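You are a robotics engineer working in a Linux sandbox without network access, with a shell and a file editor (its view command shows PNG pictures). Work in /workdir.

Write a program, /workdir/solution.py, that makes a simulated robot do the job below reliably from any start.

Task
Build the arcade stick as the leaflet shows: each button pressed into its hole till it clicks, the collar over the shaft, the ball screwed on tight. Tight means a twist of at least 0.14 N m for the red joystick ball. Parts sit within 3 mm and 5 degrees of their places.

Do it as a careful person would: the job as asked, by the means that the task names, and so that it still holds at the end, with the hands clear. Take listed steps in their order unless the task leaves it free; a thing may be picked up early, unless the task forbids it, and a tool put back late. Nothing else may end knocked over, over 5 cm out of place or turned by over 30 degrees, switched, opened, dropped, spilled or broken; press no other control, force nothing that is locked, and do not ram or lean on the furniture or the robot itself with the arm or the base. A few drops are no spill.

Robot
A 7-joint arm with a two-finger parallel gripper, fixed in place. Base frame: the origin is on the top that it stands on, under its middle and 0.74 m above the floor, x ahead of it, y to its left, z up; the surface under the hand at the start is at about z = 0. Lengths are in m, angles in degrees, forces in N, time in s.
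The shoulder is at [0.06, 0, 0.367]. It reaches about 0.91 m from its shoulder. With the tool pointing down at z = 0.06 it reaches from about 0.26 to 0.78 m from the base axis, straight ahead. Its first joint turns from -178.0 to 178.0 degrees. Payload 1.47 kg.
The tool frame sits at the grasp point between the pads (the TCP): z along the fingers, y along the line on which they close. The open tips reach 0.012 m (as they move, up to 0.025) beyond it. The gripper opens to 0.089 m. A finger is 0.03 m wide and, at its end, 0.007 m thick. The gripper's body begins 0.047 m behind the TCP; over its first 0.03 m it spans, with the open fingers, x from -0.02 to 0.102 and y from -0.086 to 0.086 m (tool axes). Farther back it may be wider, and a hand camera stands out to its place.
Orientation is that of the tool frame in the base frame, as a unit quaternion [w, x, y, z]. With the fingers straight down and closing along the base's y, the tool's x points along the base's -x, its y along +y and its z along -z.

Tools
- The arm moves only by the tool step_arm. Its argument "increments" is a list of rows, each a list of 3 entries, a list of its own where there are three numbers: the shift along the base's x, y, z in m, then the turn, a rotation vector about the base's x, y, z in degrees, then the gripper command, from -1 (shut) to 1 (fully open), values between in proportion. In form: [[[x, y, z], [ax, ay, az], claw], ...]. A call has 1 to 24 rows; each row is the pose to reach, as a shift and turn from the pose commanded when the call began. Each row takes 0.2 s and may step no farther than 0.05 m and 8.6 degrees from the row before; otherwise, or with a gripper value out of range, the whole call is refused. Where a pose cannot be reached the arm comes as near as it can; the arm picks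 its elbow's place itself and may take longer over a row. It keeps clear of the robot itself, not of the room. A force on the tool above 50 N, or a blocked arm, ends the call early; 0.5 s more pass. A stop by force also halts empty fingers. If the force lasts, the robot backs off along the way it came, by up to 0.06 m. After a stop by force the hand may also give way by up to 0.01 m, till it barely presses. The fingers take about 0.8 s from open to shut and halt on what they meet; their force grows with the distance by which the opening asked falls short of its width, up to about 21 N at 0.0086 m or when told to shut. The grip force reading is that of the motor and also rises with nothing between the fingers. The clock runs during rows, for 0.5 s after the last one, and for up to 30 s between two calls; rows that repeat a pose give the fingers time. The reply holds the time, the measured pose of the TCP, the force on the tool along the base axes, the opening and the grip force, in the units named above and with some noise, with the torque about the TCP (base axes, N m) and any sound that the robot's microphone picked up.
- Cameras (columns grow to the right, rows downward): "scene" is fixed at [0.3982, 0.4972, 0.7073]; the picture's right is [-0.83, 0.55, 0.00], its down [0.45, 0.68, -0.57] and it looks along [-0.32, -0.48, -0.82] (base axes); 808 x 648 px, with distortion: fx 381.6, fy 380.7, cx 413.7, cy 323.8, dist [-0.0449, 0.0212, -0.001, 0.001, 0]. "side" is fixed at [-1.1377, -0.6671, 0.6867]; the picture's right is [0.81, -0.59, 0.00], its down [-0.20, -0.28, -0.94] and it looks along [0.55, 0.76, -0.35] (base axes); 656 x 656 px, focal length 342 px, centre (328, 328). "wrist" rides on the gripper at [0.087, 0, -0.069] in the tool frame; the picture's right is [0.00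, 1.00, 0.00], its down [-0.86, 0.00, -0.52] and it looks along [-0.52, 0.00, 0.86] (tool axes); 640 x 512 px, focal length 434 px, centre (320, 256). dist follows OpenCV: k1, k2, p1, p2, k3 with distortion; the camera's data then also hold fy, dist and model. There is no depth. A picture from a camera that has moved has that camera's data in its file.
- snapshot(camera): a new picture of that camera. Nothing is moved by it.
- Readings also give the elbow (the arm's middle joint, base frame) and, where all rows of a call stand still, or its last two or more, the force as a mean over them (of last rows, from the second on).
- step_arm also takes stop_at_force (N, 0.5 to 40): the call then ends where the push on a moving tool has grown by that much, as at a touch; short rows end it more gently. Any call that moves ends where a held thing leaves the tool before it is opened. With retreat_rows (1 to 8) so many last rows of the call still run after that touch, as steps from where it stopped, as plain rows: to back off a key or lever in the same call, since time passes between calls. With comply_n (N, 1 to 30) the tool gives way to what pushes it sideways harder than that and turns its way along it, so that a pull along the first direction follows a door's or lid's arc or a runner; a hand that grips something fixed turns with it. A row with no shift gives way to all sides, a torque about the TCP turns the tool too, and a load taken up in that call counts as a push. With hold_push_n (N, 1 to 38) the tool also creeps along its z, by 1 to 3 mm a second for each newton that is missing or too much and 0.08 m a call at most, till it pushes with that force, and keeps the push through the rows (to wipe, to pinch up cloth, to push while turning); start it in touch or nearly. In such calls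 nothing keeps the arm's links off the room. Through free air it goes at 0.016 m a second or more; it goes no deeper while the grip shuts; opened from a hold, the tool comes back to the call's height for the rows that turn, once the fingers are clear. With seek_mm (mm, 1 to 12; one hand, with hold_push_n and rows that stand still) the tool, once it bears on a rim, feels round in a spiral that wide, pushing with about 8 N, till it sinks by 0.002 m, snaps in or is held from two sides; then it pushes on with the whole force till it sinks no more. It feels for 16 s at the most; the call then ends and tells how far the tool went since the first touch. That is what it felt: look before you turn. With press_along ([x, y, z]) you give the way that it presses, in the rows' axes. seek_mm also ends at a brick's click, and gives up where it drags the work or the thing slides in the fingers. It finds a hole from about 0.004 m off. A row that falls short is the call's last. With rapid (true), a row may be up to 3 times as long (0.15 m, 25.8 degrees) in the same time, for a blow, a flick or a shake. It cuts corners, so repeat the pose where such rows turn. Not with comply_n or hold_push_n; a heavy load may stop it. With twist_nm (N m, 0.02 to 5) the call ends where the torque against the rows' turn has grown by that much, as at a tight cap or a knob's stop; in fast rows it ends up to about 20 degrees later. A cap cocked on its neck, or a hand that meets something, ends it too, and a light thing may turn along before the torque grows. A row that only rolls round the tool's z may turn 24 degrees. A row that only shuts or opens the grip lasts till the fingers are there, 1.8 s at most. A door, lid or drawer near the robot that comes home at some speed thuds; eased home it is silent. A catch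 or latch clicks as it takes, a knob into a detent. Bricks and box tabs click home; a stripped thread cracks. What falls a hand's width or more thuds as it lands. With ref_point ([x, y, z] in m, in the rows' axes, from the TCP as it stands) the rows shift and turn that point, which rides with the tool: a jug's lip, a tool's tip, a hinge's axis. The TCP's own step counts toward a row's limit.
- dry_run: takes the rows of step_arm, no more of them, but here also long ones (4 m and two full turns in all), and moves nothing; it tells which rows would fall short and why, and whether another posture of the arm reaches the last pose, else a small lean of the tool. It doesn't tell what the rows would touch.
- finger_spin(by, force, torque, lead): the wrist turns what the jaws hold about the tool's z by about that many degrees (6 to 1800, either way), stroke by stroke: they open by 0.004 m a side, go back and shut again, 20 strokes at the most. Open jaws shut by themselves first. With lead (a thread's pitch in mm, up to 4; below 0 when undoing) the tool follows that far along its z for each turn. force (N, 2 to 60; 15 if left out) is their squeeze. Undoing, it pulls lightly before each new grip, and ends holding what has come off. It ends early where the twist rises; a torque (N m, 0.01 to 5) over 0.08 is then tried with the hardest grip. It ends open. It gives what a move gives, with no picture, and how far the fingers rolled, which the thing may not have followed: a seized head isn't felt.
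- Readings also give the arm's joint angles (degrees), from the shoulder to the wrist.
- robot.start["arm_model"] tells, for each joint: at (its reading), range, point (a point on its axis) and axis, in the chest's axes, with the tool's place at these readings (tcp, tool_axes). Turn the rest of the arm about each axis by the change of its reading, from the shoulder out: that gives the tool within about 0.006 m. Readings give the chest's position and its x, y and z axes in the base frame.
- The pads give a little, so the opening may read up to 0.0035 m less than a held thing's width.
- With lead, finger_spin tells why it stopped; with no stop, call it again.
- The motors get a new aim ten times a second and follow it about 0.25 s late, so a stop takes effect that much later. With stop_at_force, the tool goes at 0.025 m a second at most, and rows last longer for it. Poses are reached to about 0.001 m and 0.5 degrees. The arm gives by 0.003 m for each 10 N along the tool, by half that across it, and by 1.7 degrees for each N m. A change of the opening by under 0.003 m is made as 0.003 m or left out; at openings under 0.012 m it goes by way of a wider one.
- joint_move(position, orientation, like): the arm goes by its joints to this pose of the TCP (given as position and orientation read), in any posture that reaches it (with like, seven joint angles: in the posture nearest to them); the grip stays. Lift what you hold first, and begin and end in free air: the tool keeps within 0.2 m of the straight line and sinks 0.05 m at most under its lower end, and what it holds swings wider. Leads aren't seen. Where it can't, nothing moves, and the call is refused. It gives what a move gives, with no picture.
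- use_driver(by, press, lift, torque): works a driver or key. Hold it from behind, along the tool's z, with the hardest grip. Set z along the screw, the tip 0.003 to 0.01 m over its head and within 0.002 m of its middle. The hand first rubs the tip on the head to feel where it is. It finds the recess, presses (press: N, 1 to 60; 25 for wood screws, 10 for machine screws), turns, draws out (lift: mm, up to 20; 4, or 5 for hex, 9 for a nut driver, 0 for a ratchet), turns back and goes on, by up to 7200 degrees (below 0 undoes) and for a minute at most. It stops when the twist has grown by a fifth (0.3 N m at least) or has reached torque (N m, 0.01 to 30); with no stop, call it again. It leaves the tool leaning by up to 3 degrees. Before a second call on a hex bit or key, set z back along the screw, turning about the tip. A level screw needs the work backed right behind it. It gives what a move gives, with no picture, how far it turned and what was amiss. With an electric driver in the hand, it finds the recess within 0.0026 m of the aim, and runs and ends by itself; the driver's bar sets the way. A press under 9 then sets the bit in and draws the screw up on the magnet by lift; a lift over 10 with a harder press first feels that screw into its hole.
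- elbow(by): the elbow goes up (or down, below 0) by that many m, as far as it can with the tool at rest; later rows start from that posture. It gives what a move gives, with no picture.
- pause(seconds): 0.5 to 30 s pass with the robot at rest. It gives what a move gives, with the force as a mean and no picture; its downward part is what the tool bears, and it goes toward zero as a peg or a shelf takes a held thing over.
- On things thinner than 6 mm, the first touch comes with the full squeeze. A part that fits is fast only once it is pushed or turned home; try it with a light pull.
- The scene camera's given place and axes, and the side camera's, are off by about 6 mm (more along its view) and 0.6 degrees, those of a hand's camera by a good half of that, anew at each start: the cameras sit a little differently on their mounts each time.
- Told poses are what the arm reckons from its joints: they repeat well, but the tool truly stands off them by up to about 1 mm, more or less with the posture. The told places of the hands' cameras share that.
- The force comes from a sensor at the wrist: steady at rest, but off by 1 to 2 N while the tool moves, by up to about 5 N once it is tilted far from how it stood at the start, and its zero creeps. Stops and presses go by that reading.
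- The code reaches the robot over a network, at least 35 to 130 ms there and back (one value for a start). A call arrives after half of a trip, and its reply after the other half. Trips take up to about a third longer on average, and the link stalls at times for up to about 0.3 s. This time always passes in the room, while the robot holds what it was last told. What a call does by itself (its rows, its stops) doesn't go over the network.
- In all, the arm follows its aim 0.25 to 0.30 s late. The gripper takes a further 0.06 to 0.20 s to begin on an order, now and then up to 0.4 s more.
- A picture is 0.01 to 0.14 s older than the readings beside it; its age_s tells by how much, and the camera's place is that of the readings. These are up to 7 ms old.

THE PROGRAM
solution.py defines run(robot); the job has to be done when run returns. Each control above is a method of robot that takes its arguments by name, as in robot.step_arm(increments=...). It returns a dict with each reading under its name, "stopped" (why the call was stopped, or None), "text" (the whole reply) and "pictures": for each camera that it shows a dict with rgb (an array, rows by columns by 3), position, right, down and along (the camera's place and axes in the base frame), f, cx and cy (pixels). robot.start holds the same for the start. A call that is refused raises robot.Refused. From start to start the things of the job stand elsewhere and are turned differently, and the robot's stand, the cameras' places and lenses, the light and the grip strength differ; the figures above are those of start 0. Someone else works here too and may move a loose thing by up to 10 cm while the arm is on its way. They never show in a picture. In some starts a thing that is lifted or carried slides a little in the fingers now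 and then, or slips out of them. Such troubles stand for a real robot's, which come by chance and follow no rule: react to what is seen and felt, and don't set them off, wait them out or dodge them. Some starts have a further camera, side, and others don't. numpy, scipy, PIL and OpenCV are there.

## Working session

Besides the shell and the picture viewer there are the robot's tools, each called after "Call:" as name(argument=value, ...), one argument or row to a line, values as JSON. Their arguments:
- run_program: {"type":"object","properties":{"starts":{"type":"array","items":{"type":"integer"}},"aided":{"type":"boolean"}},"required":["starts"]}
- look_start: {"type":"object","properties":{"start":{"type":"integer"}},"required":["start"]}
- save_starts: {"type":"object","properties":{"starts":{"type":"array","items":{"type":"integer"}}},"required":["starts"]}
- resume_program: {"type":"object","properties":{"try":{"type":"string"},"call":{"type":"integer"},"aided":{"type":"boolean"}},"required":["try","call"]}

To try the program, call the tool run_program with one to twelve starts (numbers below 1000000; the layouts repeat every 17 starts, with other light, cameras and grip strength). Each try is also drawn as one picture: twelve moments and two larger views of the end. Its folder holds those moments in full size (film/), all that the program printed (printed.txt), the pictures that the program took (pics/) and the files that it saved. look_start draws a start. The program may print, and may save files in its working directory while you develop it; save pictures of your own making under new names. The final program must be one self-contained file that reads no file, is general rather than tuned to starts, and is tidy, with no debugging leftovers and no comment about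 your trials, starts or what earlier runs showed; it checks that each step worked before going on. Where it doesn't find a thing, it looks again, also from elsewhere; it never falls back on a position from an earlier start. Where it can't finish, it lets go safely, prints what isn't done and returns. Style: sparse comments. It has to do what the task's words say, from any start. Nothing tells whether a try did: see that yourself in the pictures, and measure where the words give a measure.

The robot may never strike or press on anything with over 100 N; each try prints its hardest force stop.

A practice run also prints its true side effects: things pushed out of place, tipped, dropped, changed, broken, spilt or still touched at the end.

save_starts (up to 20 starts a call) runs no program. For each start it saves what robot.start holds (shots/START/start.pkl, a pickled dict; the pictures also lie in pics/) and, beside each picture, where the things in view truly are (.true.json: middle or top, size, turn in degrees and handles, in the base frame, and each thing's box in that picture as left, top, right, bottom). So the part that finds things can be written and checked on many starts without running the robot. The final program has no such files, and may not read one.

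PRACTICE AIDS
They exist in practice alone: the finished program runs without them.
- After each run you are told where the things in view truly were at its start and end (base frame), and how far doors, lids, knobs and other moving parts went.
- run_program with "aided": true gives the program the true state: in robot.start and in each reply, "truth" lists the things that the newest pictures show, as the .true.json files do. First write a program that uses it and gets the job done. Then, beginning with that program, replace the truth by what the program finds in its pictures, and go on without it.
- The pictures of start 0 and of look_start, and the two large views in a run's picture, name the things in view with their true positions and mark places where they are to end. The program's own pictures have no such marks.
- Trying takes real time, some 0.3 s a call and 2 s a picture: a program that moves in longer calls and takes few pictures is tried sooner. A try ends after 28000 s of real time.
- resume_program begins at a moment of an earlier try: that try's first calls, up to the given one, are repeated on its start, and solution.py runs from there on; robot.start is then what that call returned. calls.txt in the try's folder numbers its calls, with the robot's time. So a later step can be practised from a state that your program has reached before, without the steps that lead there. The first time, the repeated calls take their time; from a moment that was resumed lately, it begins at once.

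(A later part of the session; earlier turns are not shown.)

```bash
cd /workdir; ls; wc -l src/*.py; cat build.sh; cat src/a_head.py src/b_view.py src/c_case.py
```

```text
base.py
build.sh
cal.pkl
cal_ball.py
cal_case.py
cal_held.py
cal_held2.py
cal_part.py
cal_part2.py
cal_part3.py
dev.py
dump_log.py
geo.py
kin.py
lib.py
mont.py
pics
runs
shots
show.py
solution.py
src
start0
t_a.py
t_b.py
t_c.py
t_case.py
t_held.py
t_leaf.py
t_leaf2.py
t_mount.py
t_part.py
t_plate.py
t_scan.py
t_settle.py
tr.sh
v
   79 src/a_head.py
  105 src/b_view.py
  118 src/c_case.py
   74 src/d_part.py
   44 src/e_leaflet.py
   48 src/f_scan.py
  163 src/g_arm.py
  236 src/h_bench.py
  270 src/i_job.py
   65 src/z_trace.py
 1202 total
#!/bin/bash
cd /workdir
if [ "$1" = final ]; then cat src/[a-y]_*.py > solution.py; else cat src/[a-z]_*.py > solution.py; fi
python3 -c "import ast;ast.parse(open('solution.py').read())" && wc -l solution.py
"""Builds the arcade stick: eight snap-in buttons, the dust collar and the ball top."""
from collections import namedtuple
from functools import partial
from itertools import product

import cv2
import numpy as np
from scipy.optimize import least_squares
from scipy.spatial.transform import Rotation

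UP = np.array([0.0, 0.0, 1.0])
TRAY = 0.005

# Case frame: x from the stick to the buttons, y towards COIN and START.
UNDERSIDE, PANEL = 0.0, 0.049
CASE_HALF = (0.14, 0.085)
YELLOW_END = -0.03
SHAFT = (-0.085, -0.012)
SHAFT_TOP = 0.082
HEXAGON = 0.0437

# The leaflet's button steps in order: colour, hole, hole radius.
HOLES = [
    ("white", (0.100, 0.056), 0.012), ("yellow", (0.056, 0.056), 0.012),
    ("red", (0.056, 0.004), 0.015), ("red", (0.012, -0.050), 0.015),
    ("blue", (0.012, -0.006), 0.015), ("blue", (0.100, -0.042), 0.015),
    ("green", (0.100, 0.002), 0.015), ("green", (0.056, -0.040), 0.015),
]

# profile: (radius, height) from the foot up. rings: sharp circles on the top as (radius, height, the side
# to which they darken, the least cosine between their outward direction and the eye).
Shape = namedtuple("Shape", "colour radius middle profile rings")
Part = namedtuple("Part", "kind foot axis share")
FLANGE, BUTTON = 0.022, 0.031


def button_shape(colour, hole):
    body, rim, cap = hole - 0.00025, hole + 0.002, hole - 0.0025
    profile = [(body - 0.0014, 0), (body, 0.0018), (body, FLANGE), (rim, FLANGE), (rim, 0.0249), (cap, 0.0264),
               (cap, 0.029), (0.8 * cap, 0.0297), (0.5 * cap, 0.0305), (0, BUTTON)]
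    return Shape(colour, rim, 0.017, profile, [(rim, 0.0249, 1, -0.3), (rim - 0.0037, 0.0262, -1, -0.05)])


SHAPES = {colour: button_shape(colour, radius) for colour, _, radius in HOLES}
SHAPES["collar"] = Shape("white", 0.019, 0.005, [(0.019, 0), (0.019, 0.0024), (0.009, 0.0024), (0.0092, 0.016)],
                         [(0.019, 0.0024, 1, -0.35), (0.009, 0.016, 1, 0.15), (0.005, 0.0155, -1, -1)])
SHAPES["ball"] = Shape("red", 0.0175, 0.0165, [(0.0175 * np.sin(a), 0.0165 - 0.0175 * np.cos(a))
                                               for a in np.linspace(0.35, np.pi, 40)], [])


def unit(v):
    v = np.asarray(v, float)
    return v / np.maximum(np.linalg.norm(v, axis=-1, keepdims=True), 1e-12)


def turn(rotvec):
    return Rotation.from_rotvec(rotvec).as_matrix()


def wrap(angle):
    return (angle + np.pi) % (2 * np.pi) - np.pi


def lean(axis):
    """The shortest turn from upright to an axis, as a rotation vector."""
    return unit(np.cross(UP, axis) + [1e-9, 0, 0]) * np.arccos(np.clip(axis[2], -1, 1))


def to_base(pose, points):
    """Points given in a frame (x, y, yaw) that lies on the table, in the base frame."""
    return np.asarray(points, float) @ turn(UP * pose[2]).T + [pose[0], pose[1], 0.0]


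def to_local(pose, points):
    return (np.asarray(points, float) - [pose[0], pose[1], 0.0]) @ turn(UP * pose[2])


def middle(part):
    return part.foot + SHAPES[part.kind].middle * part.axis


class View:
    """A picture with its camera; fix holds the mount's error (shift, turn) in camera axes."""

    def __init__(self, picture, fix=None):
        self.rgb = np.asarray(picture["rgb"], np.float32)
        self.grey = self.rgb.mean(2)
        self.told = np.array(picture["position"], float)
        axes = np.array([picture["right"], picture["down"], picture["along"]], float).T
        self.told_axes = Rotation.from_matrix(axes).as_matrix()
        self.focal = np.array([picture["f"], picture.get("fy", picture["f"])], float)
        self.centre = np.array([picture["cx"], picture["cy"]], float) - 0.5
        self.dist = np.array(picture.get("dist", np.zeros(5)), float)
        self.free = np.ones(self.rgb.shape[:2], np.uint8)
        self.correct(np.zeros(6) if fix is None else fix)

    def correct(self, fix):
        self.eye = self.told + self.told_axes @ fix[:3]
        self.axes = self.told_axes @ turn(fix[3:])

    def project(self, points):
        local = (np.asarray(points, float) - self.eye) @ self.axes
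        n = local[..., :2] / np.maximum(local[..., 2:], 1e-3)
        if self.dist.any():
            k1, k2, p1, p2, k3 = self.dist[:5]
            x, y = np.clip(n[..., 0], -3, 3), np.clip(n[..., 1], -3, 3)
            r2 = x * x + y * y
            gain = 1 + r2 * (k1 + r2 * (k2 + r2 * k3))
            n = np.stack([x * gain + 2 * p1 * x * y + p2 * (r2 + 2 * x * x),
                          y * gain + p1 * (r2 + 2 * y * y) + 2 * p2 * x * y], -1)
        return n * self.focal + self.centre

    def on_level(self, pixels, z):
        matrix = np.array([[self.focal[0], 0, self.centre[0]], [0, self.focal[1], self.centre[1]], [0, 0, 1]])
        n = cv2.undistortPoints(np.asarray(pixels, float).reshape(-1, 1, 2), matrix, self.dist).reshape(-1, 2)
        rays = np.c_[n, np.ones(len(n))] @ self.axes.T
        return self.eye + rays * ((z - self.eye[2]) / np.minimum(rays[:, 2:], -1e-3))

    def sample(self, image, pixels):
        pixels = np.clip(pixels, -9999, 9999).astype(np.float32)
        return cv2.remap(image, pixels[..., 0], pixels[..., 1], cv2.INTER_LINEAR)

    def sees(self, pixels):
        height, width = self.free.shape
        u, v = np.round(np.clip(pixels[..., 0], -1, width)), np.round(np.clip(pixels[..., 1], -1, height))
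        inside = (u >= 2) & (u < width - 2) & (v >= 2) & (v < height - 2)
        return inside & (self.free[(v * inside).astype(int), (u * inside).astype(int)] > 0)

    def hide(self, points):
        hull = cv2.convexHull(np.clip(self.project(points), -3000, 3000).astype(np.int32))
        cv2.fillConvexPoly(self.free, hull, 0)

    def tone(self, colour):
        """One channel in which a thing of this colour is bright."""
        if colour == "white":
            return self.grey - self.rgb.std(2)
        mix = {"yellow": (0.5, 0.6, -1.1), "red": (1, -0.6, -0.5), "green": (-0.7, 1, -0.3), "blue": (-0.7, -0.25, 1)}
        return self.rgb @ np.float32(mix[colour])

    def scale(self, point):
        """Pixels per metre at a point."""
        return self.focal[0] / max((point - self.eye) @ self.axes[:, 2], 0.02)


def edge_normals(view, edges):
    """Outward normals in the picture of edges given as point, outward direction and tangent."""
    pixels = view.project(edges[:, 0])
    along = unit(view.project(edges[:, 0] + 1e-4 * edges[:, 2]) - pixels)
    normals = np.c_[along[:, 1], -along[:, 0]]
    outward = view.project(edges[:, 0] + 1e-4 * edges[:, 1]) - pixels
    return normals * np.sign(np.sum(normals * outward, 1) + 1e-12)[:, None]


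def find_edges(view, image, pixels, normals, span):
    """Looks along each normal for the nearest strong step; a one-channel image must fall outwards."""
    along = np.c_[-normals[:, 1], normals[:, 0]]
    steps = np.arange(-span - 1.5, span + 1.6, 0.5)
    line = pixels[:, None] + steps[:, None] * normals[:, None]
    profile = sum(view.sample(image, line + k * along[:, None]) for k in (-2, -1, 0, 1, 2)) / 5
    drop = profile[:, :-4] - profile[:, 4:]
    drop = np.linalg.norm(drop, axis=2) / np.sqrt(3) if drop.ndim == 3 else np.maximum(drop, 0)
    steps = steps[2:-2]
    peak = (drop[:, 1:-1] >= drop[:, :-2]) & (drop[:, 1:-1] > drop[:, 2:])
    best = np.argmax(peak * drop[:, 1:-1] * np.exp(-0.5 * (steps[1:-1] / span) ** 2), 1) + 1
    rows = np.arange(len(pixels))
    a, b, c = drop[rows, best - 1], drop[rows, best], drop[rows, best + 1]
    offset = steps[best] + 0.25 * np.clip((c - a) / np.maximum(2 * b - a - c, 1e-6), -1, 1)
    seen = view.sees(pixels) & view.sees(line[:, 0]) & view.sees(line[:, -1])
    return pixels + offset[:, None] * normals, b * peak[rows, best - 1], seen


def circle(radius, z, count, centre=(0.0, 0.0)):
    """Points, outward directions and tangents of a level circle."""
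    a = (np.arange(count) + 0.5) * 2 * np.pi / count
    outward = np.c_[np.cos(a), np.sin(a), np.zeros(count)]
    return np.stack([outward * radius + [centre[0], centre[1], z], outward, np.cross(UP, outward)], 1)


def segment(a, b, pitch=0.003):
    a, b = np.asarray(a, float), np.asarray(b, float)
    count = max(2, int(np.linalg.norm(b - a) / pitch))
    points = a + np.linspace(0.06, 0.94, count)[:, None] * (b - a)
    tangents = np.tile(unit(b - a), (count, 1))
    return np.stack([points, np.cross(tangents, UP), tangents], 1)


def robust(residuals, width):
    return np.sign(residuals) * width * np.sqrt(np.log1p((residuals / width) ** 2))


def likeness(rgb, colour):
    """From 0 to 1, how surely each pixel has this colour."""
    r, g, b = (rgb[..., i] + 8 for i in range(3))
    if colour == "yellow":
        ratio = np.minimum(np.minimum(r, g) / b / 1.3, 2.1 * np.minimum(g / r, r / g))
    elif colour == "red":
        ratio = r / np.maximum(g, b) / 1.45
    elif colour == "green":
        ratio = np.minimum(g / r / 1.1, 1.08 * g / b)
    else:
        ratio = np.minimum(b / r / 1.15, 1.06 * b / g)
    return np.clip((ratio - 1.05) / 0.25, 0, 1)


def level_map(view, z, centre, half, cell):
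    """The picture laid flat on the level z: its colours, which cells are seen, and their places."""
    steps = np.arange(-half, half, cell)
    x, y = np.meshgrid(centre[0] + steps, centre[1] + steps)
    places = np.stack([x, y, np.full_like(x, z)], -1)
    pixels = view.project(places)
    return view.sample(cv2.GaussianBlur(view.rgb, (0, 0), 1.0), pixels), view.sees(pixels), places


def case_kernels(yaw, cell):
    steps = np.arange(-0.2, 0.2001, cell)
    u, v = np.meshgrid(steps, steps)
    x, y = u * np.cos(yaw) + v * np.sin(yaw), v * np.cos(yaw) - u * np.sin(yaw)
    dx, dy = abs(x - SHAFT[0]), abs(y - SHAFT[1])
    hexagon = np.maximum(dx, 0.5 * dx + 0.866 * dy) < 0.866 * HEXAGON
    top = (abs(x) < CASE_HALF[0]) & (abs(y) < CASE_HALF[1])
    around = ~top & (abs(x) < CASE_HALF[0] + 0.03) & (abs(y) < CASE_HALF[1] + 0.03)
    yellow, black, hexagon, around = (np.float32(m / m.sum()) for m in (
        top & (x < YELLOW_END) & ~hexagon, top & (x > YELLOW_END), hexagon, around))
    return yellow - 0.5 * hexagon - 0.7 * black - 0.5 * around, 0.15 * (yellow + around - hexagon) - 0.15 * black


def search_case(view):
    """The best match for the yellow and black top: its pose and a score of up to about 1.3."""
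    pose, half, yaws = np.array([0.3, 0.0, 0.0]), 0.85, np.radians(np.arange(0, 360, 6))
    for cell in (0.008, 0.002):
        rgb, seen, places = level_map(view, PANEL, pose, half, cell)
        if seen.sum() < 50:
            return pose, 0.0
        light = np.log(rgb[..., :2].mean(2) + 5)
        light = np.float32(np.clip(light - np.percentile(light[seen], 60), -1.5, 0.5) * seen)
        yellow = np.float32(likeness(rgb, "yellow") * seen)
        score = -np.inf
        for yaw in yaws:
            first, second = case_kernels(yaw, cell)
            match = cv2.matchTemplate(yellow, first, cv2.TM_CCORR) + cv2.matchTemplate(light, second, cv2.TM_CCORR)
            i, j = np.unravel_index(match.argmax(), match.shape)
            if match[i, j] > score:
                score, best = match[i, j], np.r_[places[i + len(first) // 2, j + len(first) // 2, :2], yaw]
        pose, half, yaws = best, 0.225, best[2] + np.radians(np.arange(-6, 6.1, 1))
    return pose, float(score)


def case_edges(eye, filled):
    """The edges of the case's top that show clearly from the eye (case frame)."""
    edges = []
    for i, (colour, place, radius) in enumerate(HOLES):
        if i in filled:
            radius, height, _, least = SHAPES[colour].rings[0]
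            ring = circle(radius, PANEL - FLANGE + height, 36, place)
            edges.append(ring[ring[:, 1] @ unit(eye - [*place, PANEL]) > least])
        else:
            edges.append(circle(radius, PANEL, 36, place))
    corners = circle(HEXAGON, PANEL, 6, SHAFT)[:, 0]
    edges += [segment(corners[i - 1], corners[i]) for i in range(6)]
    a, b = CASE_HALF
    edges.append(segment((YELLOW_END, -b, PANEL), (YELLOW_END, b, PANEL), 0.004))
    for side in (-1, 1):
        u, v = (PANEL if side * eye[i] < CASE_HALF[i] else UNDERSIDE for i in (0, 1))
        edges += [segment((side * a, -b, u), (side * a, b, u), 0.004), segment((-a, side * b, v), (a, side * b, v), 0.004)]
    return np.concatenate(edges)


def fit_case(views, pose, filled=(), fix=None):
    """Fits the case to its edges, and with a fix given the camera's mount too.

    Returns the pose, the fix and the share of edges met in the worst view (0 where they leave the pose loose)."""
    start = np.r_[pose, [] if fix is None else fix]
    spread = np.r_[0.01, 0.01, 0.05, [] if fix is None else [0.004] * 3 + [0.007] * 3]
    models = [case_edges(to_local(pose, view.eye), filled) for view in views]
    x = start.copy()

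    def misses(x):
        out = []
        for view, (points, targets, normals) in zip(views, found):
            if fix is not None:
                view.correct(x[3:])
            out.append(np.sum((view.project(to_base(x, points)) - targets) * normals, 1))
        return out

    for span in (16, 10, 6, 3, 2, 2):
        found, counts = [], []
        for view, model in zip(views, models):
            edges = model @ turn(UP * x[2]).T
            edges[:, 0, :2] += x[:2]
            normals = edge_normals(view, edges)
            targets, strength, seen = find_edges(view, view.rgb, view.project(edges[:, 0]), normals, span)
            good = seen & (strength > 4)
            found.append((model[good, 0], targets[good], normals[good]))
            counts.append(seen.sum())
        if min(len(points) for points, _, _ in found) < 40:
            return np.array(pose), fix, 0.0
        result = least_squares(lambda x: np.r_[robust(np.concatenate(misses(x)), span / 4), (x - start) / spread],
                               x, x_scale=spread, max_nfev=8)
        x = result.x
    share = min(np.sum(abs(miss) < 0.9) / count for miss, count in zip(misses(x), counts))
    loose = np.sqrt(np.diag(np.linalg.inv(result.jac.T @ result.jac))[:2].max()) > 0.001
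    return x[:3], None if fix is None else x[3:], 0.0 if loose else float(share)
```

```bash
cd /workdir; cat src/d_part.py src/e_leaflet.py src/f_scan.py
```

```text
def surface(shape):
    profile = np.array(shape.profile)
    between = [a + k * (b - a) for a, b in zip(profile, profile[1:]) if b[1] - a[1] > 0.004
               for k in np.linspace(0.1, 0.9, 9)]
    profile = np.array([*profile, *between])
    return (profile[:, None, :1] * circle(1.0, 0.0, 90)[:, 0] + profile[:, None, 1:] * UP).reshape(-1, 3)


def outline(view, shape, foot, axes):
    """Points (part frame) round a part's outline, and their outward normals in the picture."""
    skin = surface(shape)
    pixels = view.project(foot + skin @ axes.T)
    spokes = pixels - (pixels.min(0) + pixels.max(0)) / 2
    sector = np.floor(np.arctan2(spokes[:, 1], spokes[:, 0]) * 30 / np.pi)
    order = np.lexsort((np.linalg.norm(spokes, axis=1), sector))
    rim = order[np.r_[np.diff(sector[order]) > 0, True]]
    along = unit(np.roll(pixels[rim], -1, 0) - np.roll(pixels[rim], 1, 0))
    return skin[rim], np.c_[along[:, 1], -along[:, 0]]


def part_edges(view, shape, foot, axes, whole):
    """Points (part frame), normals and sides of a part's edges: its rings from above, else or if whole its outline."""
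    eye = unit((view.eye - foot - shape.middle * axes[:, 2]) @ axes)
    rings = shape.rings if eye[2] > 0.3 else []
    groups = []
    if whole or not rings:
        groups.append((*outline(view, shape, foot, axes), 1))
    for radius, height, side, least in rings:
        if side < 0 or not whole:
            local = circle(radius, height, 48)
            local = local[local[:, 1] @ eye > least]
            edges = local @ axes.T
            edges[:, 0] += foot
            groups.append((local[:, 0], side * edge_normals(view, edges), side))
    points, normals, sides = zip(*groups)
    return np.concatenate(points), np.concatenate(normals), np.repeat(sides, [len(p) for p in points])


def fit_part(view, part, spread, reach=0.005, whole=False):
    """Fits a part to its edges; spread tells how far it may be off across, in height and in tilt."""
    shape = SHAPES[part.kind]
    tone, centre, start = view.tone(shape.colour), middle(part), turn(lean(part.axis))
    scale, spread = view.scale(centre), np.array(spread)[[0, 0, 1, 2, 2, 2]]
    x = np.zeros(6)

    def placed(x):
        axes = turn(x[3:]) @ start
        return centre + x[:3] - shape.middle * axes[:, 2], axes

    def misses(x):
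        foot, axes = placed(x)
        return np.sum((view.project(foot + points @ axes.T) - targets) * normals, 1)

    for span in np.geomspace(max(reach * scale, 3), 2, 4):
        foot, axes = placed(x)
        points, normals, sides = part_edges(view, shape, foot, axes, whole)
        pixels = view.project(foot + points @ axes.T)
        targets, strength, seen = find_edges(view, view.rgb if whole and span < 4 else tone, pixels, normals, span)
        inner = sides < 0
        if inner.any():
            targets[inner], strength[inner], _ = find_edges(view, view.grey, pixels[inner], normals[inner], span)
        good = seen & (strength > 5)
        if good.sum() < 12:
            return part._replace(share=0.0)
        weight = good * np.sqrt(np.minimum(strength / np.median(strength[good]), 1))
        x = least_squares(lambda x: np.r_[weight * robust(misses(x), span / 3), 0.7 * x / spread],
                          x, x_scale=spread, max_nfev=6).x
    met = good & (abs(misses(x)) < 1.2)
    groups = [inner | ~inner] if whole else [inner, ~inner]
    share = min(met[group].sum() / max(seen[group].sum(), 0.6 * group.sum()) for group in groups if group.any())
    foot, axes = placed(x)
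    return Part(part.kind, foot, axes[:, 2], float(share))


# The leaflet's frame lies under the middle of its foot, y pointing behind it.
LEAFLET_HALF, LEAFLET_SLANT, LEAFLET_SLOPE = 0.21, 0.30, np.radians(60)

# Its larger pictures: left, right, bottom, top (cm, along the board), brightness, yellowness.
LEAFLET_PRINT = [
    (9, 15.8, 1.2, 8, 0.1, 0), (4.5, 9, 1.2, 8, 0.5, 1), (-12, -4.5, 2, 7, 0.1, 0), (-15.5, -11, 3, 8, 0.5, 1),
    (-16.5, -11, 19, 23, 0.1, 0), (-19.5, -16, 20.5, 24.5, 0.5, 1), (-10, -2, 18.5, 22, 0.5, 0),
    (3, 10, 18.5, 24, 0.5, 0), (-19, -11, 9.5, 16, 0.5, 0), (14, 19, 19, 23, 0.5, 0),
    (-8, -1, 9.5, 15, 0.7, 0.7), (3, 8, 9.5, 14, 0.7, 0.7),
]


def on_leaflet(u, w):
    return np.stack([u, w * np.cos(LEAFLET_SLOPE), 0.005 + w * np.sin(LEAFLET_SLOPE)], -1)


def search_leaflet(views, case):
    """Matches the leaflet's print in the space behind the case: its pose and a score of up to 1."""
    pose, ranges = np.r_[to_base(case, [0, 0.17, 0])[:2], case[2]], np.array([0.2, 0.12, 0.55])
    for pitch, counts in ((2.0, (21, 17, 13)), (1.0, (9, 9, 9)), (1.0, (7, 7, 7))):
        u, w = (a.ravel() for a in np.meshgrid(np.arange(-23 + pitch / 2, 23, pitch), np.arange(pitch / 2, 32, pitch)))
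        wanted = np.where(((abs(u) < 21) & (w < 30))[:, None], [1.0, 0.0], [0.4, 0.0])
        for left, right, bottom, top, *looks in LEAFLET_PRINT:
            wanted[(u > left) & (u < right) & (w > bottom) & (w < top)] = looks
        grid = np.stack(np.meshgrid(*(np.linspace(-r, r, n) for r, n in zip(ranges, counts))), -1).reshape(-1, 3)
        poses = np.c_[to_base(pose, grid * [1, 1, 0])[:, :2], pose[2] + grid[:, 2]]
        board = on_leaflet(u / 100, w / 100)
        points = np.array([to_base(p, board) for p in poses])
        total, weight = np.zeros(len(poses)), np.full(len(poses), 0.15 * len(u))
        for view in views:
            pixels = view.project(points)
            facing = np.cross(points[:, 5] - points[:, 0], points[:, -1] - points[:, 0])
            seen = view.sees(pixels) & (np.sum(unit(facing) * unit(view.eye - points[:, len(u) // 2]), 1) > 0.15)[:, None]
            image = cv2.GaussianBlur(np.dstack([view.grey, likeness(view.rgb, "yellow")]), (0, 0), 2 * pitch)
            mask, count = seen[..., None], np.maximum(seen.sum(1), 1)
            a, b = ((x - (x * mask).sum(1, keepdims=True) / count[:, None, None]) * mask
                    for x in (view.sample(image, pixels), wanted[None]))
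            match = (a * b).sum(1) / np.sqrt((a * a).sum(1) * (b * b).sum(1) + 1e-3)
            total, weight = total + count * (match @ [0.6, 0.4]), weight + count
        best = np.argmax(total / weight)
        pose, ranges = poses[best], 2.4 * ranges / (np.array(counts) - 1)
    return pose, float(total[best] / weight[best])


def blobs(view, centre, half):
    """Spots of a part's size that stand out all round in one of the parts' colours: colour, pixel, contrast."""
    cell = 0.002
    rgb, seen, places = level_map(view, 0.022, centre, half, cell)
    spokes = circle(1 / cell, 0, 16)[:, 0, :2]

    def at(image, radius):
        return np.array([np.roll(image, np.round(-radius * spoke).astype(int), (1, 0)) for spoke in spokes])

    known = at(seen, 0.01) & at(seen, 0.02)
    found = []
    for colour, least in (("white", 0.07), ("yellow", 0.3), ("red", 0.3), ("blue", 0.3), ("green", 0.3)):
        image = np.log(rgb.min(2) + 20) if colour == "white" else likeness(rgb, colour) * (rgb.max(2) > 30)
        image = cv2.GaussianBlur(np.float32(image), (0, 0), 0.8)
        image = cv2.morphologyEx(image, cv2.MORPH_CLOSE, cv2.getStructuringElement(cv2.MORPH_ELLIPSE, (7, 7)))
        outside = np.where(seen, image, np.inf)
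        drops = (np.maximum(at(image, 0.005), at(image, 0.01))
                 - np.minimum.reduce([at(outside, r) for r in (0.017, 0.023, 0.03)]))
        weakest = np.partition(np.where(known, drops, 1), 2, axis=0)[:3].mean(0)
        contrast = cv2.GaussianBlur(np.float32(np.maximum(weakest, 0) * (known.sum(0) > 9)), (0, 0), 1.5)
        peaks = (contrast > least) & (contrast == cv2.dilate(contrast, np.ones((17, 17))))
        found += [(colour, view.project(places[i, j]), contrast[i, j]) for i, j in np.argwhere(peaks)]
    return found


def over_case(case, point, margin=0.0):
    return bool(np.all(abs(to_local(case, point)[:2]) < np.add(CASE_HALF, margin)))


def identify(view, colour, pixel, case):
    """The best fitting upright part of a colour near a pixel."""
    level = PANEL if over_case(case, view.on_level(pixel, PANEL + 0.012)[0]) else TRAY
    tone, fits = view.tone(colour), []
    for kind, shape in SHAPES.items():
        if shape.colour != colour:
            continue
        foot = np.r_[view.on_level(pixel, level + shape.middle + 0.002)[0, :2], level]
        if shape.rings:
            radius, height = shape.rings[0][:2]
            feet = foot + np.mgrid[-8:9, -8:9, :1].reshape(3, -1).T * 0.002
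            inner, outer = (view.sample(tone, view.project(feet[:, None] + circle(radius + d, height, 32)[:, 0]))
                            for d in (-0.002, 0.002))
            foot = feet[np.clip(inner - outer, -25, 25).mean(1).argmax()]
        fits.append(fit_part(view, Part(kind, foot, UP, 0.0), (0.006, 0.003, 1e-4)))
    # A red button's outline can pass for the ball's, but not the other way round.
    return max(fits, key=lambda part: part.share + (part.kind == "red" and part.share > 0.45))
```

```bash
cd /workdir; cat src/g_arm.py src/h_bench.py
```

```text
# A stance is the tool's x, y, z, then swing (the hand camera's bearing from straight outwards),
# pitch (camera up) and roll.
SHOULDER = np.array([0.06, 0.0, 0.0])
OPEN = 0.089
TIP = 0.0244
CAMERA = np.array([0.087, 0.0, -0.069])
FLIP = np.diag([1.0, -1.0, -1.0])

# The wrist folds over, to either side, for work close to the base.
Posture = namedtuple("Posture", "like swings farthest")
PLAIN = Posture((0, 10, 0, 140, 0, 30, 0), (-120, 120), 0.70)
POSTURES = [PLAIN, Posture((-50, 20, 60, 145, 150, -30, -150), (-240, 0), 0.55),
            Posture((50, 20, -60, 145, -150, -30, 150), (0, 240), 0.55)]


class Setback(Exception):
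    """A step went wrong and may be tried again."""


def azimuth(point):
    return np.arctan2(point[1], point[0] - SHOULDER[0])


def radius_of(points):
    return np.hypot(points[..., 0] - SHOULDER[0], points[..., 1])


def at_radius(stance, radius):
    stance = np.array(stance, float)
    stance[:2] = SHOULDER[:2] + radius * unit(stance[:2] - SHOULDER[:2])
    return stance


def at_height(stance, z):
    return np.r_[stance[:2], z, stance[3:]]


def tool_axes(stance):
    return turn(UP * (azimuth(stance) + stance[3])) @ turn([stance[5], -stance[4], 0.0]) @ FLIP


def stance_for(point, offset, swing, tilt):
    """The stance that brings an offset (tool frame) to a point."""
    position = point - tool_axes([*point, swing, *tilt]) @ offset
    return np.r_[position, swing + wrap(azimuth(point) - azimuth(position)), tilt]


def reach(stance, posture):
    """The least and the greatest distance from the base axis at which a stance can be taken."""
    z, swing, pitch, roll = stance[2:]
    least = np.interp(z, [0.15, 0.2], [0.27, 0.258]) if posture is PLAIN else max(
        np.interp(z, [0.045, 0.09, 0.11, 0.12, 0.14, 0.3], [0.145, 0.157, 0.167, 0.18, 0.205, 0.25]),
        np.interp(abs(np.degrees(wrap(swing))), [40, 60, 90, 120, 180], [0.14, 0.165, 0.185, 0.2, 0.26]))
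    gain = 0.24 * (pitch * np.cos(swing) - roll * np.sin(swing))
    return least + gain, posture.farthest + gain


def in_reach(stance, posture):
    return at_radius(stance, np.clip(radius_of(stance), *reach(stance, posture)))


def resample(path, pace):
    """Stances along a path, at most a row's shift and turn apart, without its first."""
    path = np.array(path)
    steps = np.diff(path, axis=0)
    spin = abs(np.diff(np.unwrap([azimuth(s) for s in path])) + steps[:, 3]) + np.linalg.norm(steps[:, 4:], axis=1)
    rows = np.maximum(np.linalg.norm(steps[:, :3], axis=1) / pace, np.degrees(spin) / 7.5)
    total = np.r_[0, np.cumsum(rows + 1e-9)]
    at = np.linspace(0, total[-1], int(np.ceil(total[-1])) + 1)[1:]
    return list(np.array([np.interp(at, total, column) for column in path.T]).T)


def hand_points(opening):
    """Points on the fingers, the gripper's body, the camera and the wrist (tool frame)."""
    side = opening / 2
    sections = [(TIP, 0.013, side + 0.007), (0.01, 0.015, side + 0.011), (-0.02, 0.018, side + 0.026),
                (-0.047, 0.02, side + 0.042), (-0.08, 0.035, 0.07), (-0.13, 0.05, 0.05), (-0.2, 0.05, 0.05)]
    points = [(x * a, y * b, z) for z, x, y in sections for a in (-1, 0, 1)
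              for b in ((-1, 1) if z > -0.03 else (-1, -0.5, 0, 0.5, 1))]
    points += [(x, y, z) for x, z in ((0.07, -0.08), (0.1, -0.06), (0.117, -0.09), (-0.06, -0.075), (-0.06, -0.12))
               for y in (-0.018, 0.018)]
    return np.array(points)


class Arm:
    def __init__(self, robot):
        self.robot, self.posture, self.swing, self.opening = robot, None, 0.0, OPEN
        self.heard = ""
        self.read(robot.start)

    def read(self, reading):
        w, x, y, z = reading["orientation"]
        self.position, self.axes = np.array(reading["position"]), Rotation.from_quat([x, y, z, w]).as_matrix()
        self.width, self.stopped = reading["grip_width"], reading["stopped"]
        self.force, self.torque = np.array(reading["ft_force"]), np.array(reading["wrist_torque"])
        self.heard += "".join(line for line in reading["text"].splitlines() if line.startswith("heard"))
        tilt = lean(-self.axes[:, 2])
        ahead = turn(-tilt) @ self.axes[:, 0]
        heading = np.arctan2(ahead[1], ahead[0])
        roll, pitch, _ = turn(-UP * heading) @ tilt
        self.swing += wrap(heading - azimuth(self.position) - self.swing)
        self.stance = np.r_[self.position, self.swing, -pitch, roll]

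    def row(self, shift, rotvec=(0, 0, 0)):
        return [list(map(float, shift)), list(map(float, np.degrees(rotvec))), 2 * self.opening / OPEN - 1]

    def rows(self, stances, position, axes):
        rows, last = [], np.zeros(3)
        for stance in stances:
            short = Rotation.from_matrix(tool_axes(stance) @ axes.T).as_rotvec()
            last = min(short, short - 2 * np.pi * unit(short), key=lambda rotvec: np.linalg.norm(rotvec - last))
            rows.append(self.row(stance[:3] - position, last))
        return rows

    def follow(self, legs, pace=0.04, **options):
        """Goes along legs of stances, pausing between them; tells whether it got to the end."""
        path = [self.stance]
        for leg in legs:
            path += resample([path[-1], *leg], pace)
            path.append(path[-1])
        position, axes = self.position, self.axes
        for first in range(1, len(path), 22):
            part = path[first:first + 22]
            self.swing = part[len(part) // 2][3]
            self.read(self.robot.step_arm(increments=self.rows(part, position, axes), **options))
            if self.stopped:
                return False
            position, axes = part[-1][:3], tool_axes(part[-1])
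        return np.linalg.norm(self.position - position) < 0.005

    def can_follow(self, stances):
        picks = np.unique(np.round(np.linspace(0, len(stances) - 1, 24)).astype(int))
        try:
            reply = self.robot.dry_run(increments=self.rows(np.array(stances)[picks], self.position, self.axes))
        except self.robot.Refused:
            return False
        return "fall short" not in reply["text"]

    def shift(self, by, pace=0.01, **options):
        count = int(np.clip(np.ceil(np.linalg.norm(by) / pace), 1, 23))
        rows = [self.row(np.multiply(by, k / count)) for k in (*range(1, count + 1), count)]
        self.read(self.robot.step_arm(increments=rows, **options))
        return not self.stopped

    def grip(self, opening):
        self.opening = opening
        self.read(self.robot.step_arm(increments=[self.row(np.zeros(3))]))

    def jump(self, stance, posture):
        """Goes by the joints, which may change the posture."""
        like = np.array(posture.like) + np.degrees([azimuth(stance), 0, 0, 0, 0, 0, -stance[3]])
        x, y, z, w = Rotation.from_matrix(tool_axes(stance)).as_quat()
        try:
            reply = self.robot.joint_move(position=stance[:3].tolist(), orientation=[w, x, y, z],
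                                          like=np.clip(like, -170, 170).tolist())
        except self.robot.Refused as refusal:
            raise Setback(f"the arm can't change its posture ({refusal})")
        self.swing = stance[3]
        self.read(reply)
        fifth = reply["joint angles"][4]
        self.posture = POSTURES[0 if abs(fifth) < 75 else 1 if fifth > 0 else 2]


HIGH = 0.31
CRUISE = 0.15
SURE = 0.6


class Bench:
    """What is known of the table, and the hand's ways over it."""

    def __init__(self, robot):
        self.robot, self.arm = robot, Arm(robot)
        self.fix = np.zeros(6)
        self.case = self.leaflet = self.held = None
        self.parts, self.hints, self.tidy = [], [], []
        self.seated, self.fitted = [], []

    def scene(self):
        return View(self.robot.snapshot(camera="scene")["pictures"]["scene"])

    def look(self):
        arm = self.arm
        view = View(self.robot.snapshot(camera="wrist")["pictures"]["wrist"], self.fix)
        arm.position = arm.stance[:3] = view.told - arm.axes @ CAMERA
        side, tip = arm.width / 2, np.interp(arm.width, [0.035, 0.05, 0.07, OPEN], [TIP, 0.0225, 0.0185, 0.012])
        for sign in (-1, 1):
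            for sections in (((tip + 0.001, 0.014, 0.008), (tip - 0.03, 0.017, 0.012)),
                             ((tip - 0.016, 0.012, 0.016), (tip - 0.045, 0.017, 0.023), (tip - 0.07, 0.02, 0.03))):
                corners = [(x * a, sign * (side + b), z) for z, x, y in sections for a in (-1, 1) for b in (0, y)]
                view.hide(arm.position + np.array(corners) @ arm.axes.T)
        return view

    def on_case(self, place, z):
        return to_base(self.case, [*place, z])

    def room(self, points):
        """How far points are from the leaflet, the robot's plate and its column."""
        x, y, z = np.moveaxis(points, -1, 0)
        gaps = [np.maximum.reduce([abs(x + 0.003) - 0.143, abs(y - 0.05) - 0.18, z - 0.102]), radius_of(points) - 0.065]
        if self.leaflet is not None:
            u, v, _ = np.moveaxis(to_local(self.leaflet, points), -1, 0)
            front = z * np.cos(LEAFLET_SLOPE) - v * np.sin(LEAFLET_SLOPE)
            gaps.append(np.maximum.reduce([abs(u) - LEAFLET_HALF, front, z - 0.27, v - 0.3]))
        return np.minimum.reduce(gaps)

    def hand(self, stance, opening):
        return stance[:3] + hand_points(opening) @ tool_axes(stance).T

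    def cost(self, stance, opening, posture, others):
        """Grows as the hand nears something, hangs over unknown ground or winds up its wrist."""
        points = self.hand(stance, opening)
        local = to_local(self.case, points)
        beside = (abs(local[:, :2]) - CASE_HALF).max(1)
        gaps = [np.maximum(beside, points[:, 2] - PANEL - 0.009), points[:, 2]]
        tops = [(self.on_case(SHAFT, 0.11 if "ball" in self.fitted else SHAFT_TOP), 0.018)]
        for top, radius in tops + [(middle(part) + 0.018 * UP, SHAPES[part.kind].radius) for part in others]:
            gaps.append(np.maximum(np.linalg.norm((points - top)[:, :2], axis=1) - radius, points[:, 2] - top[2]))
        stray = np.min([beside] + [np.linalg.norm((points - spot)[:, :2], axis=1) for spot in self.tidy], axis=0)
        wrist = (posture.like[6] - np.degrees(stance[3])) / 150
        cramped = (posture is PLAIN and stance[2] < 0.15) * max(0, 0.32 - radius_of(stance)) / 0.025
        return (4 * max(0, 1 - self.room(points).min() / 0.03) ** 2 + sum(2 * max(0, 1 - g.min() / 0.008) ** 2 for g in gaps)
                + 8 * np.max(np.clip(stray - 0.06, 0, 0.06) * (points[:, 2] < 0.125)) + 0.3 * wrist ** 4 + cramped)

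    def options(self, point, offset, opening, tilt=(0, 0), others=()):
        """Stances that bring an offset to a point, as (cost, posture, stance), for each posture."""
        found = []
        for posture in POSTURES:
            for swing in np.radians(np.arange(posture.swings[0], posture.swings[1] + 1, 10)):
                stance = stance_for(point, np.array(offset), swing, tilt)
                least, most = reach(stance, posture)
                if least <= radius_of(stance) <= most:
                    found.append((self.cost(stance, opening, posture, others), posture, stance))
        return found

    def route(self, goal):
        """Up, across and down, high enough to clear the leaflet and far enough from the base."""
        arm = self.arm
        tall = 0.11 if "ball" in self.fitted else SHAFT_TOP
        lowest = tall + 0.012 + (TIP if self.held is None else max(TIP, self.held.foot[2]))
        opening = max(arm.width, arm.opening)
        wanted = min(0.015, *(self.room(self.hand(s, opening)).min() - 0.003 for s in (arm.stance, goal)))
        for z in [*np.arange(lowest, HIGH, 0.04), HIGH]:
            corners = [arm.stance, *(at_height(s, max(z, s[2])) for s in (arm.stance, goal)), goal]
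            legs = [[in_reach(s, arm.posture) for s in resample(pair, 0.012)] for pair in zip(corners, corners[1:])
                    if np.linalg.norm(pair[1] - pair[0]) > 0.003]
            if all(self.room(self.hand(s, opening)).min() > wanted for leg in legs for s in leg):
                break
        return [*legs[:-1], [*legs[-1][:-1], goal]] if legs else [[goal]]

    def move(self, legs):
        if not self.arm.follow(legs, 0.04 if self.held is None else 0.028):
            raise Setback(f"the hand didn't get there ({self.arm.stopped})")

    def change_posture(self, posture):
        """Takes a posture afresh, by way of the plain one."""
        arm = self.arm
        for step in [posture] if posture is arm.posture or PLAIN in (posture, arm.posture) else [PLAIN, posture]:
            side = sum(step.swings) + sum(arm.posture.swings)
            bearings = azimuth(arm.position) + np.radians(np.arange(-60, 61, 15))
            spots = [np.r_[SHOULDER + [0.27 * np.cos(a), 0.27 * np.sin(a), 0.23], np.sign(side) * np.pi / 2, 0, 0]
                     for a in bearings if abs(a) < 2]
            spot = max(spots, key=lambda s: min(self.room(s[:3]), 0.2) - 0.1 * np.linalg.norm(s[:3] - arm.position))
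            self.move(self.route(spot))
            arm.jump(spot, step)
            if arm.posture is not step:
                raise Setback("the arm took another posture")

    def approach(self, options, height):
        """Goes to a height above the best of the options that the arm can take, and returns that stance."""
        arm = self.arm

        def effort(option):
            cost, posture, stance = option
            return cost + (0.04 * abs(stance[3] - arm.swing) if posture is arm.posture else 0.6)

        options = sorted(options, key=effort)
        options = [option for option in options if option[0] < options[0][0] + 4]
        for posture in dict.fromkeys(option[1] for option in options):
            for afresh in (False, True) if posture is arm.posture else (True,):
                if afresh:
                    self.change_posture(posture)
                for _, _, stance in [option for option in options if option[1] is posture][:8]:
                    above = at_height(stance, max(height, stance[2]))
                    while above[2] > stance[2] + 0.004 and reach(above, posture)[0] > radius_of(above):
                        above[2] -= 0.004
                    legs = self.route(above)
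                    if arm.can_follow([*sum(legs, []), stance]):
                        self.move(legs)
                        return stance
        raise Setback("the place is out of reach")

    def view_of(self, point, height, swings=None):
        """A wrist picture of a point from about this height."""
        options = []
        for posture in POSTURES if height < 0.2 else [PLAIN]:
            for swing in swings or range(posture.swings[0], posture.swings[1] + 1, 15):
                stance = in_reach(np.r_[point[:2], height, np.radians(swing), 0, 0], posture)
                x, y, z = (point - stance[:3]) @ tool_axes(stance) - CAMERA
                aside = np.hypot(np.arctan2(-x, z) - 0.42, 0.7 * y / np.hypot(x, z))
                options.append((self.cost(stance, OPEN, posture, []) + 8 * aside ** 2, posture, stance))
        self.approach(options, height)
        return self.look()

    def find_case(self, view):
        """Looks for the case where it was, then anywhere in the picture."""
        for guess in (lambda: self.case, lambda: search_case(view)[0]):
            pose, _, share = fit_case([view], guess(), self.seated)
            if share > 0.5:
                self.case = pose
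                return True
        return False

    def survey(self):
        """Finds the case and the leaflet, and learns how the hand camera sits on its mount."""
        arm = self.arm
        if arm.posture is None:
            arm.follow([[at_height(at_radius(arm.stance, 0.33), max(arm.position[2], 0.33))]])
        scene = self.scene()
        pose, score = search_case(scene)
        bearings = [azimuth(pose), 0.0, 0.7, -0.7, 1.4, -1.4]
        spots = [SHOULDER + [0.34 * np.cos(a), 0.34 * np.sin(a), PANEL] for a in bearings]
        self.case = pose
        if arm.posture is None:
            arm.jump(np.r_[spots[0][:2], 0.33, np.sign(arm.swing) * np.pi / 2, 0, 0], PLAIN)
        for spot in [self.on_case((0, 0), PANEL)] * int(score > 0.7) + spots:
            views = [self.view_of(spot, HIGH, [np.copysign(90, arm.swing)])]
            arm.jump(arm.stance * [1, 1, 1, -1, 0, 0], PLAIN)
            views.append(self.look())
            if not any([self.find_case(view) for view in views]):
                continue
            self.leaflet, score = search_leaflet([self.scene(), *views], self.case)
            if score < 0.3:
                self.leaflet = np.r_[self.on_case((0, CASE_HALF[1] + 0.02), 0)[:2], self.case[2]]
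            views += [self.view_of(self.on_case(place, PANEL), 0.17) for place in (SHAFT, HOLES[2][1])]
            pose, fix, share = fit_case(views, self.case, self.seated, self.fix)
            if share > 0.4:
                self.case, self.fix = pose, fix
                for view in views[:2]:
                    self.add_hints(view)
                return
        raise Setback("the case is nowhere to be seen")

    def loose_blobs(self, view, centre, half):
        """Spots of colour that are neither printed on the leaflet nor already built in."""
        u, w = np.array([[-1, 1, 1, -1], [0, 0, 1, 1]])
        board = to_base(self.leaflet, on_leaflet(u * (LEAFLET_HALF + 0.005), w * (LEAFLET_SLANT + 0.01) - 0.005))
        rim = np.concatenate([np.linspace(board[i - 1], board[i], 30) for i in range(4)])
        rim = rim[(rim - view.eye) @ view.axes[:, 2] > 0.05]
        if len(rim) > 2:
            view.hide(rim)
        built = [(HOLES[i][0], HOLES[i][1]) for i in self.seated] + [("green", hole[1]) for hole in HOLES]
        built += [(SHAPES[kind].colour, SHAFT) for kind in self.fitted]
        return [(colour, pixel, contrast) for colour, pixel, contrast in blobs(view, centre, half)
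                if all(np.linalg.norm(view.on_level(pixel, PANEL + 0.003)[0] - self.on_case(place, PANEL)) > 0.018
                       for own, place in built if own == colour)]

    def add_hints(self, view):
        for colour, pixel, contrast in self.loose_blobs(view, self.case, 0.6):
            spot = view.on_level(pixel, 0.022)[0]
            odds = contrast - max(0, np.linalg.norm(spot[:2] - self.case[:2]) - 0.35)
            if 0.12 < radius_of(spot) < 0.85 and odds > 0:
                self.hints.append((odds * (0.3 if over_case(self.case, spot, 0.02) else 1), colour, spot))

    def scan(self, view):
        """Renews the list of loose parts from a near view."""
        def shown(point):
            return view.sees(view.project(point + 0.02 * circle(1, 0, 6)[:, 0])).all() and view.scale(point) > 1100

        found = [identify(view, colour, pixel, self.case) for colour, pixel, _ in
                 self.loose_blobs(view, self.arm.position, 0.3) if view.scale(view.on_level(pixel, 0.022)[0]) > 1100]
        found = [part for part in found if part.share > SURE]
        self.parts = found + [old for old in self.parts if not shown(middle(old)) and
                              all(np.linalg.norm(middle(old) - middle(new)) > 0.025 for new in found)]
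        self.hints = [hint for hint in self.hints if not shown(hint[2])]
        self.tidy += [part.foot for part in found if abs(part.foot[2] - TRAY) < 0.0025]

    def find(self, kind):
        """The loose parts of a kind, looking for them in ever more places."""
        near = [(-0.26, 0), (0.26, 0), (0, 0)]
        wide = [(x, y) for y in (-0.17, 0.08) for x in (-0.2, 0.2, 0, -0.4, 0.4)]
        for places in ([], near, wide):
            if places:
                self.add_hints(self.scene())
            for place in [None, *places]:
                if place:
                    self.scan(self.view_of(self.on_case(place, TRAY), 0.19))
                for _ in range(3):
                    hints = [hint for hint in self.hints if hint[1] == SHAPES[kind].colour]
                    if hints and not any(part.kind == kind for part in self.parts):
                        best = max(hints, key=lambda hint: hint[0])
                        self.hints = [hint for hint in self.hints if hint is not best]
                        self.scan(self.view_of(best[2], 0.19))
                parts = [part for part in self.parts if part.kind == kind]
                if parts:
                    return parts
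        raise Setback(f"the {kind} part is nowhere to be seen")
```

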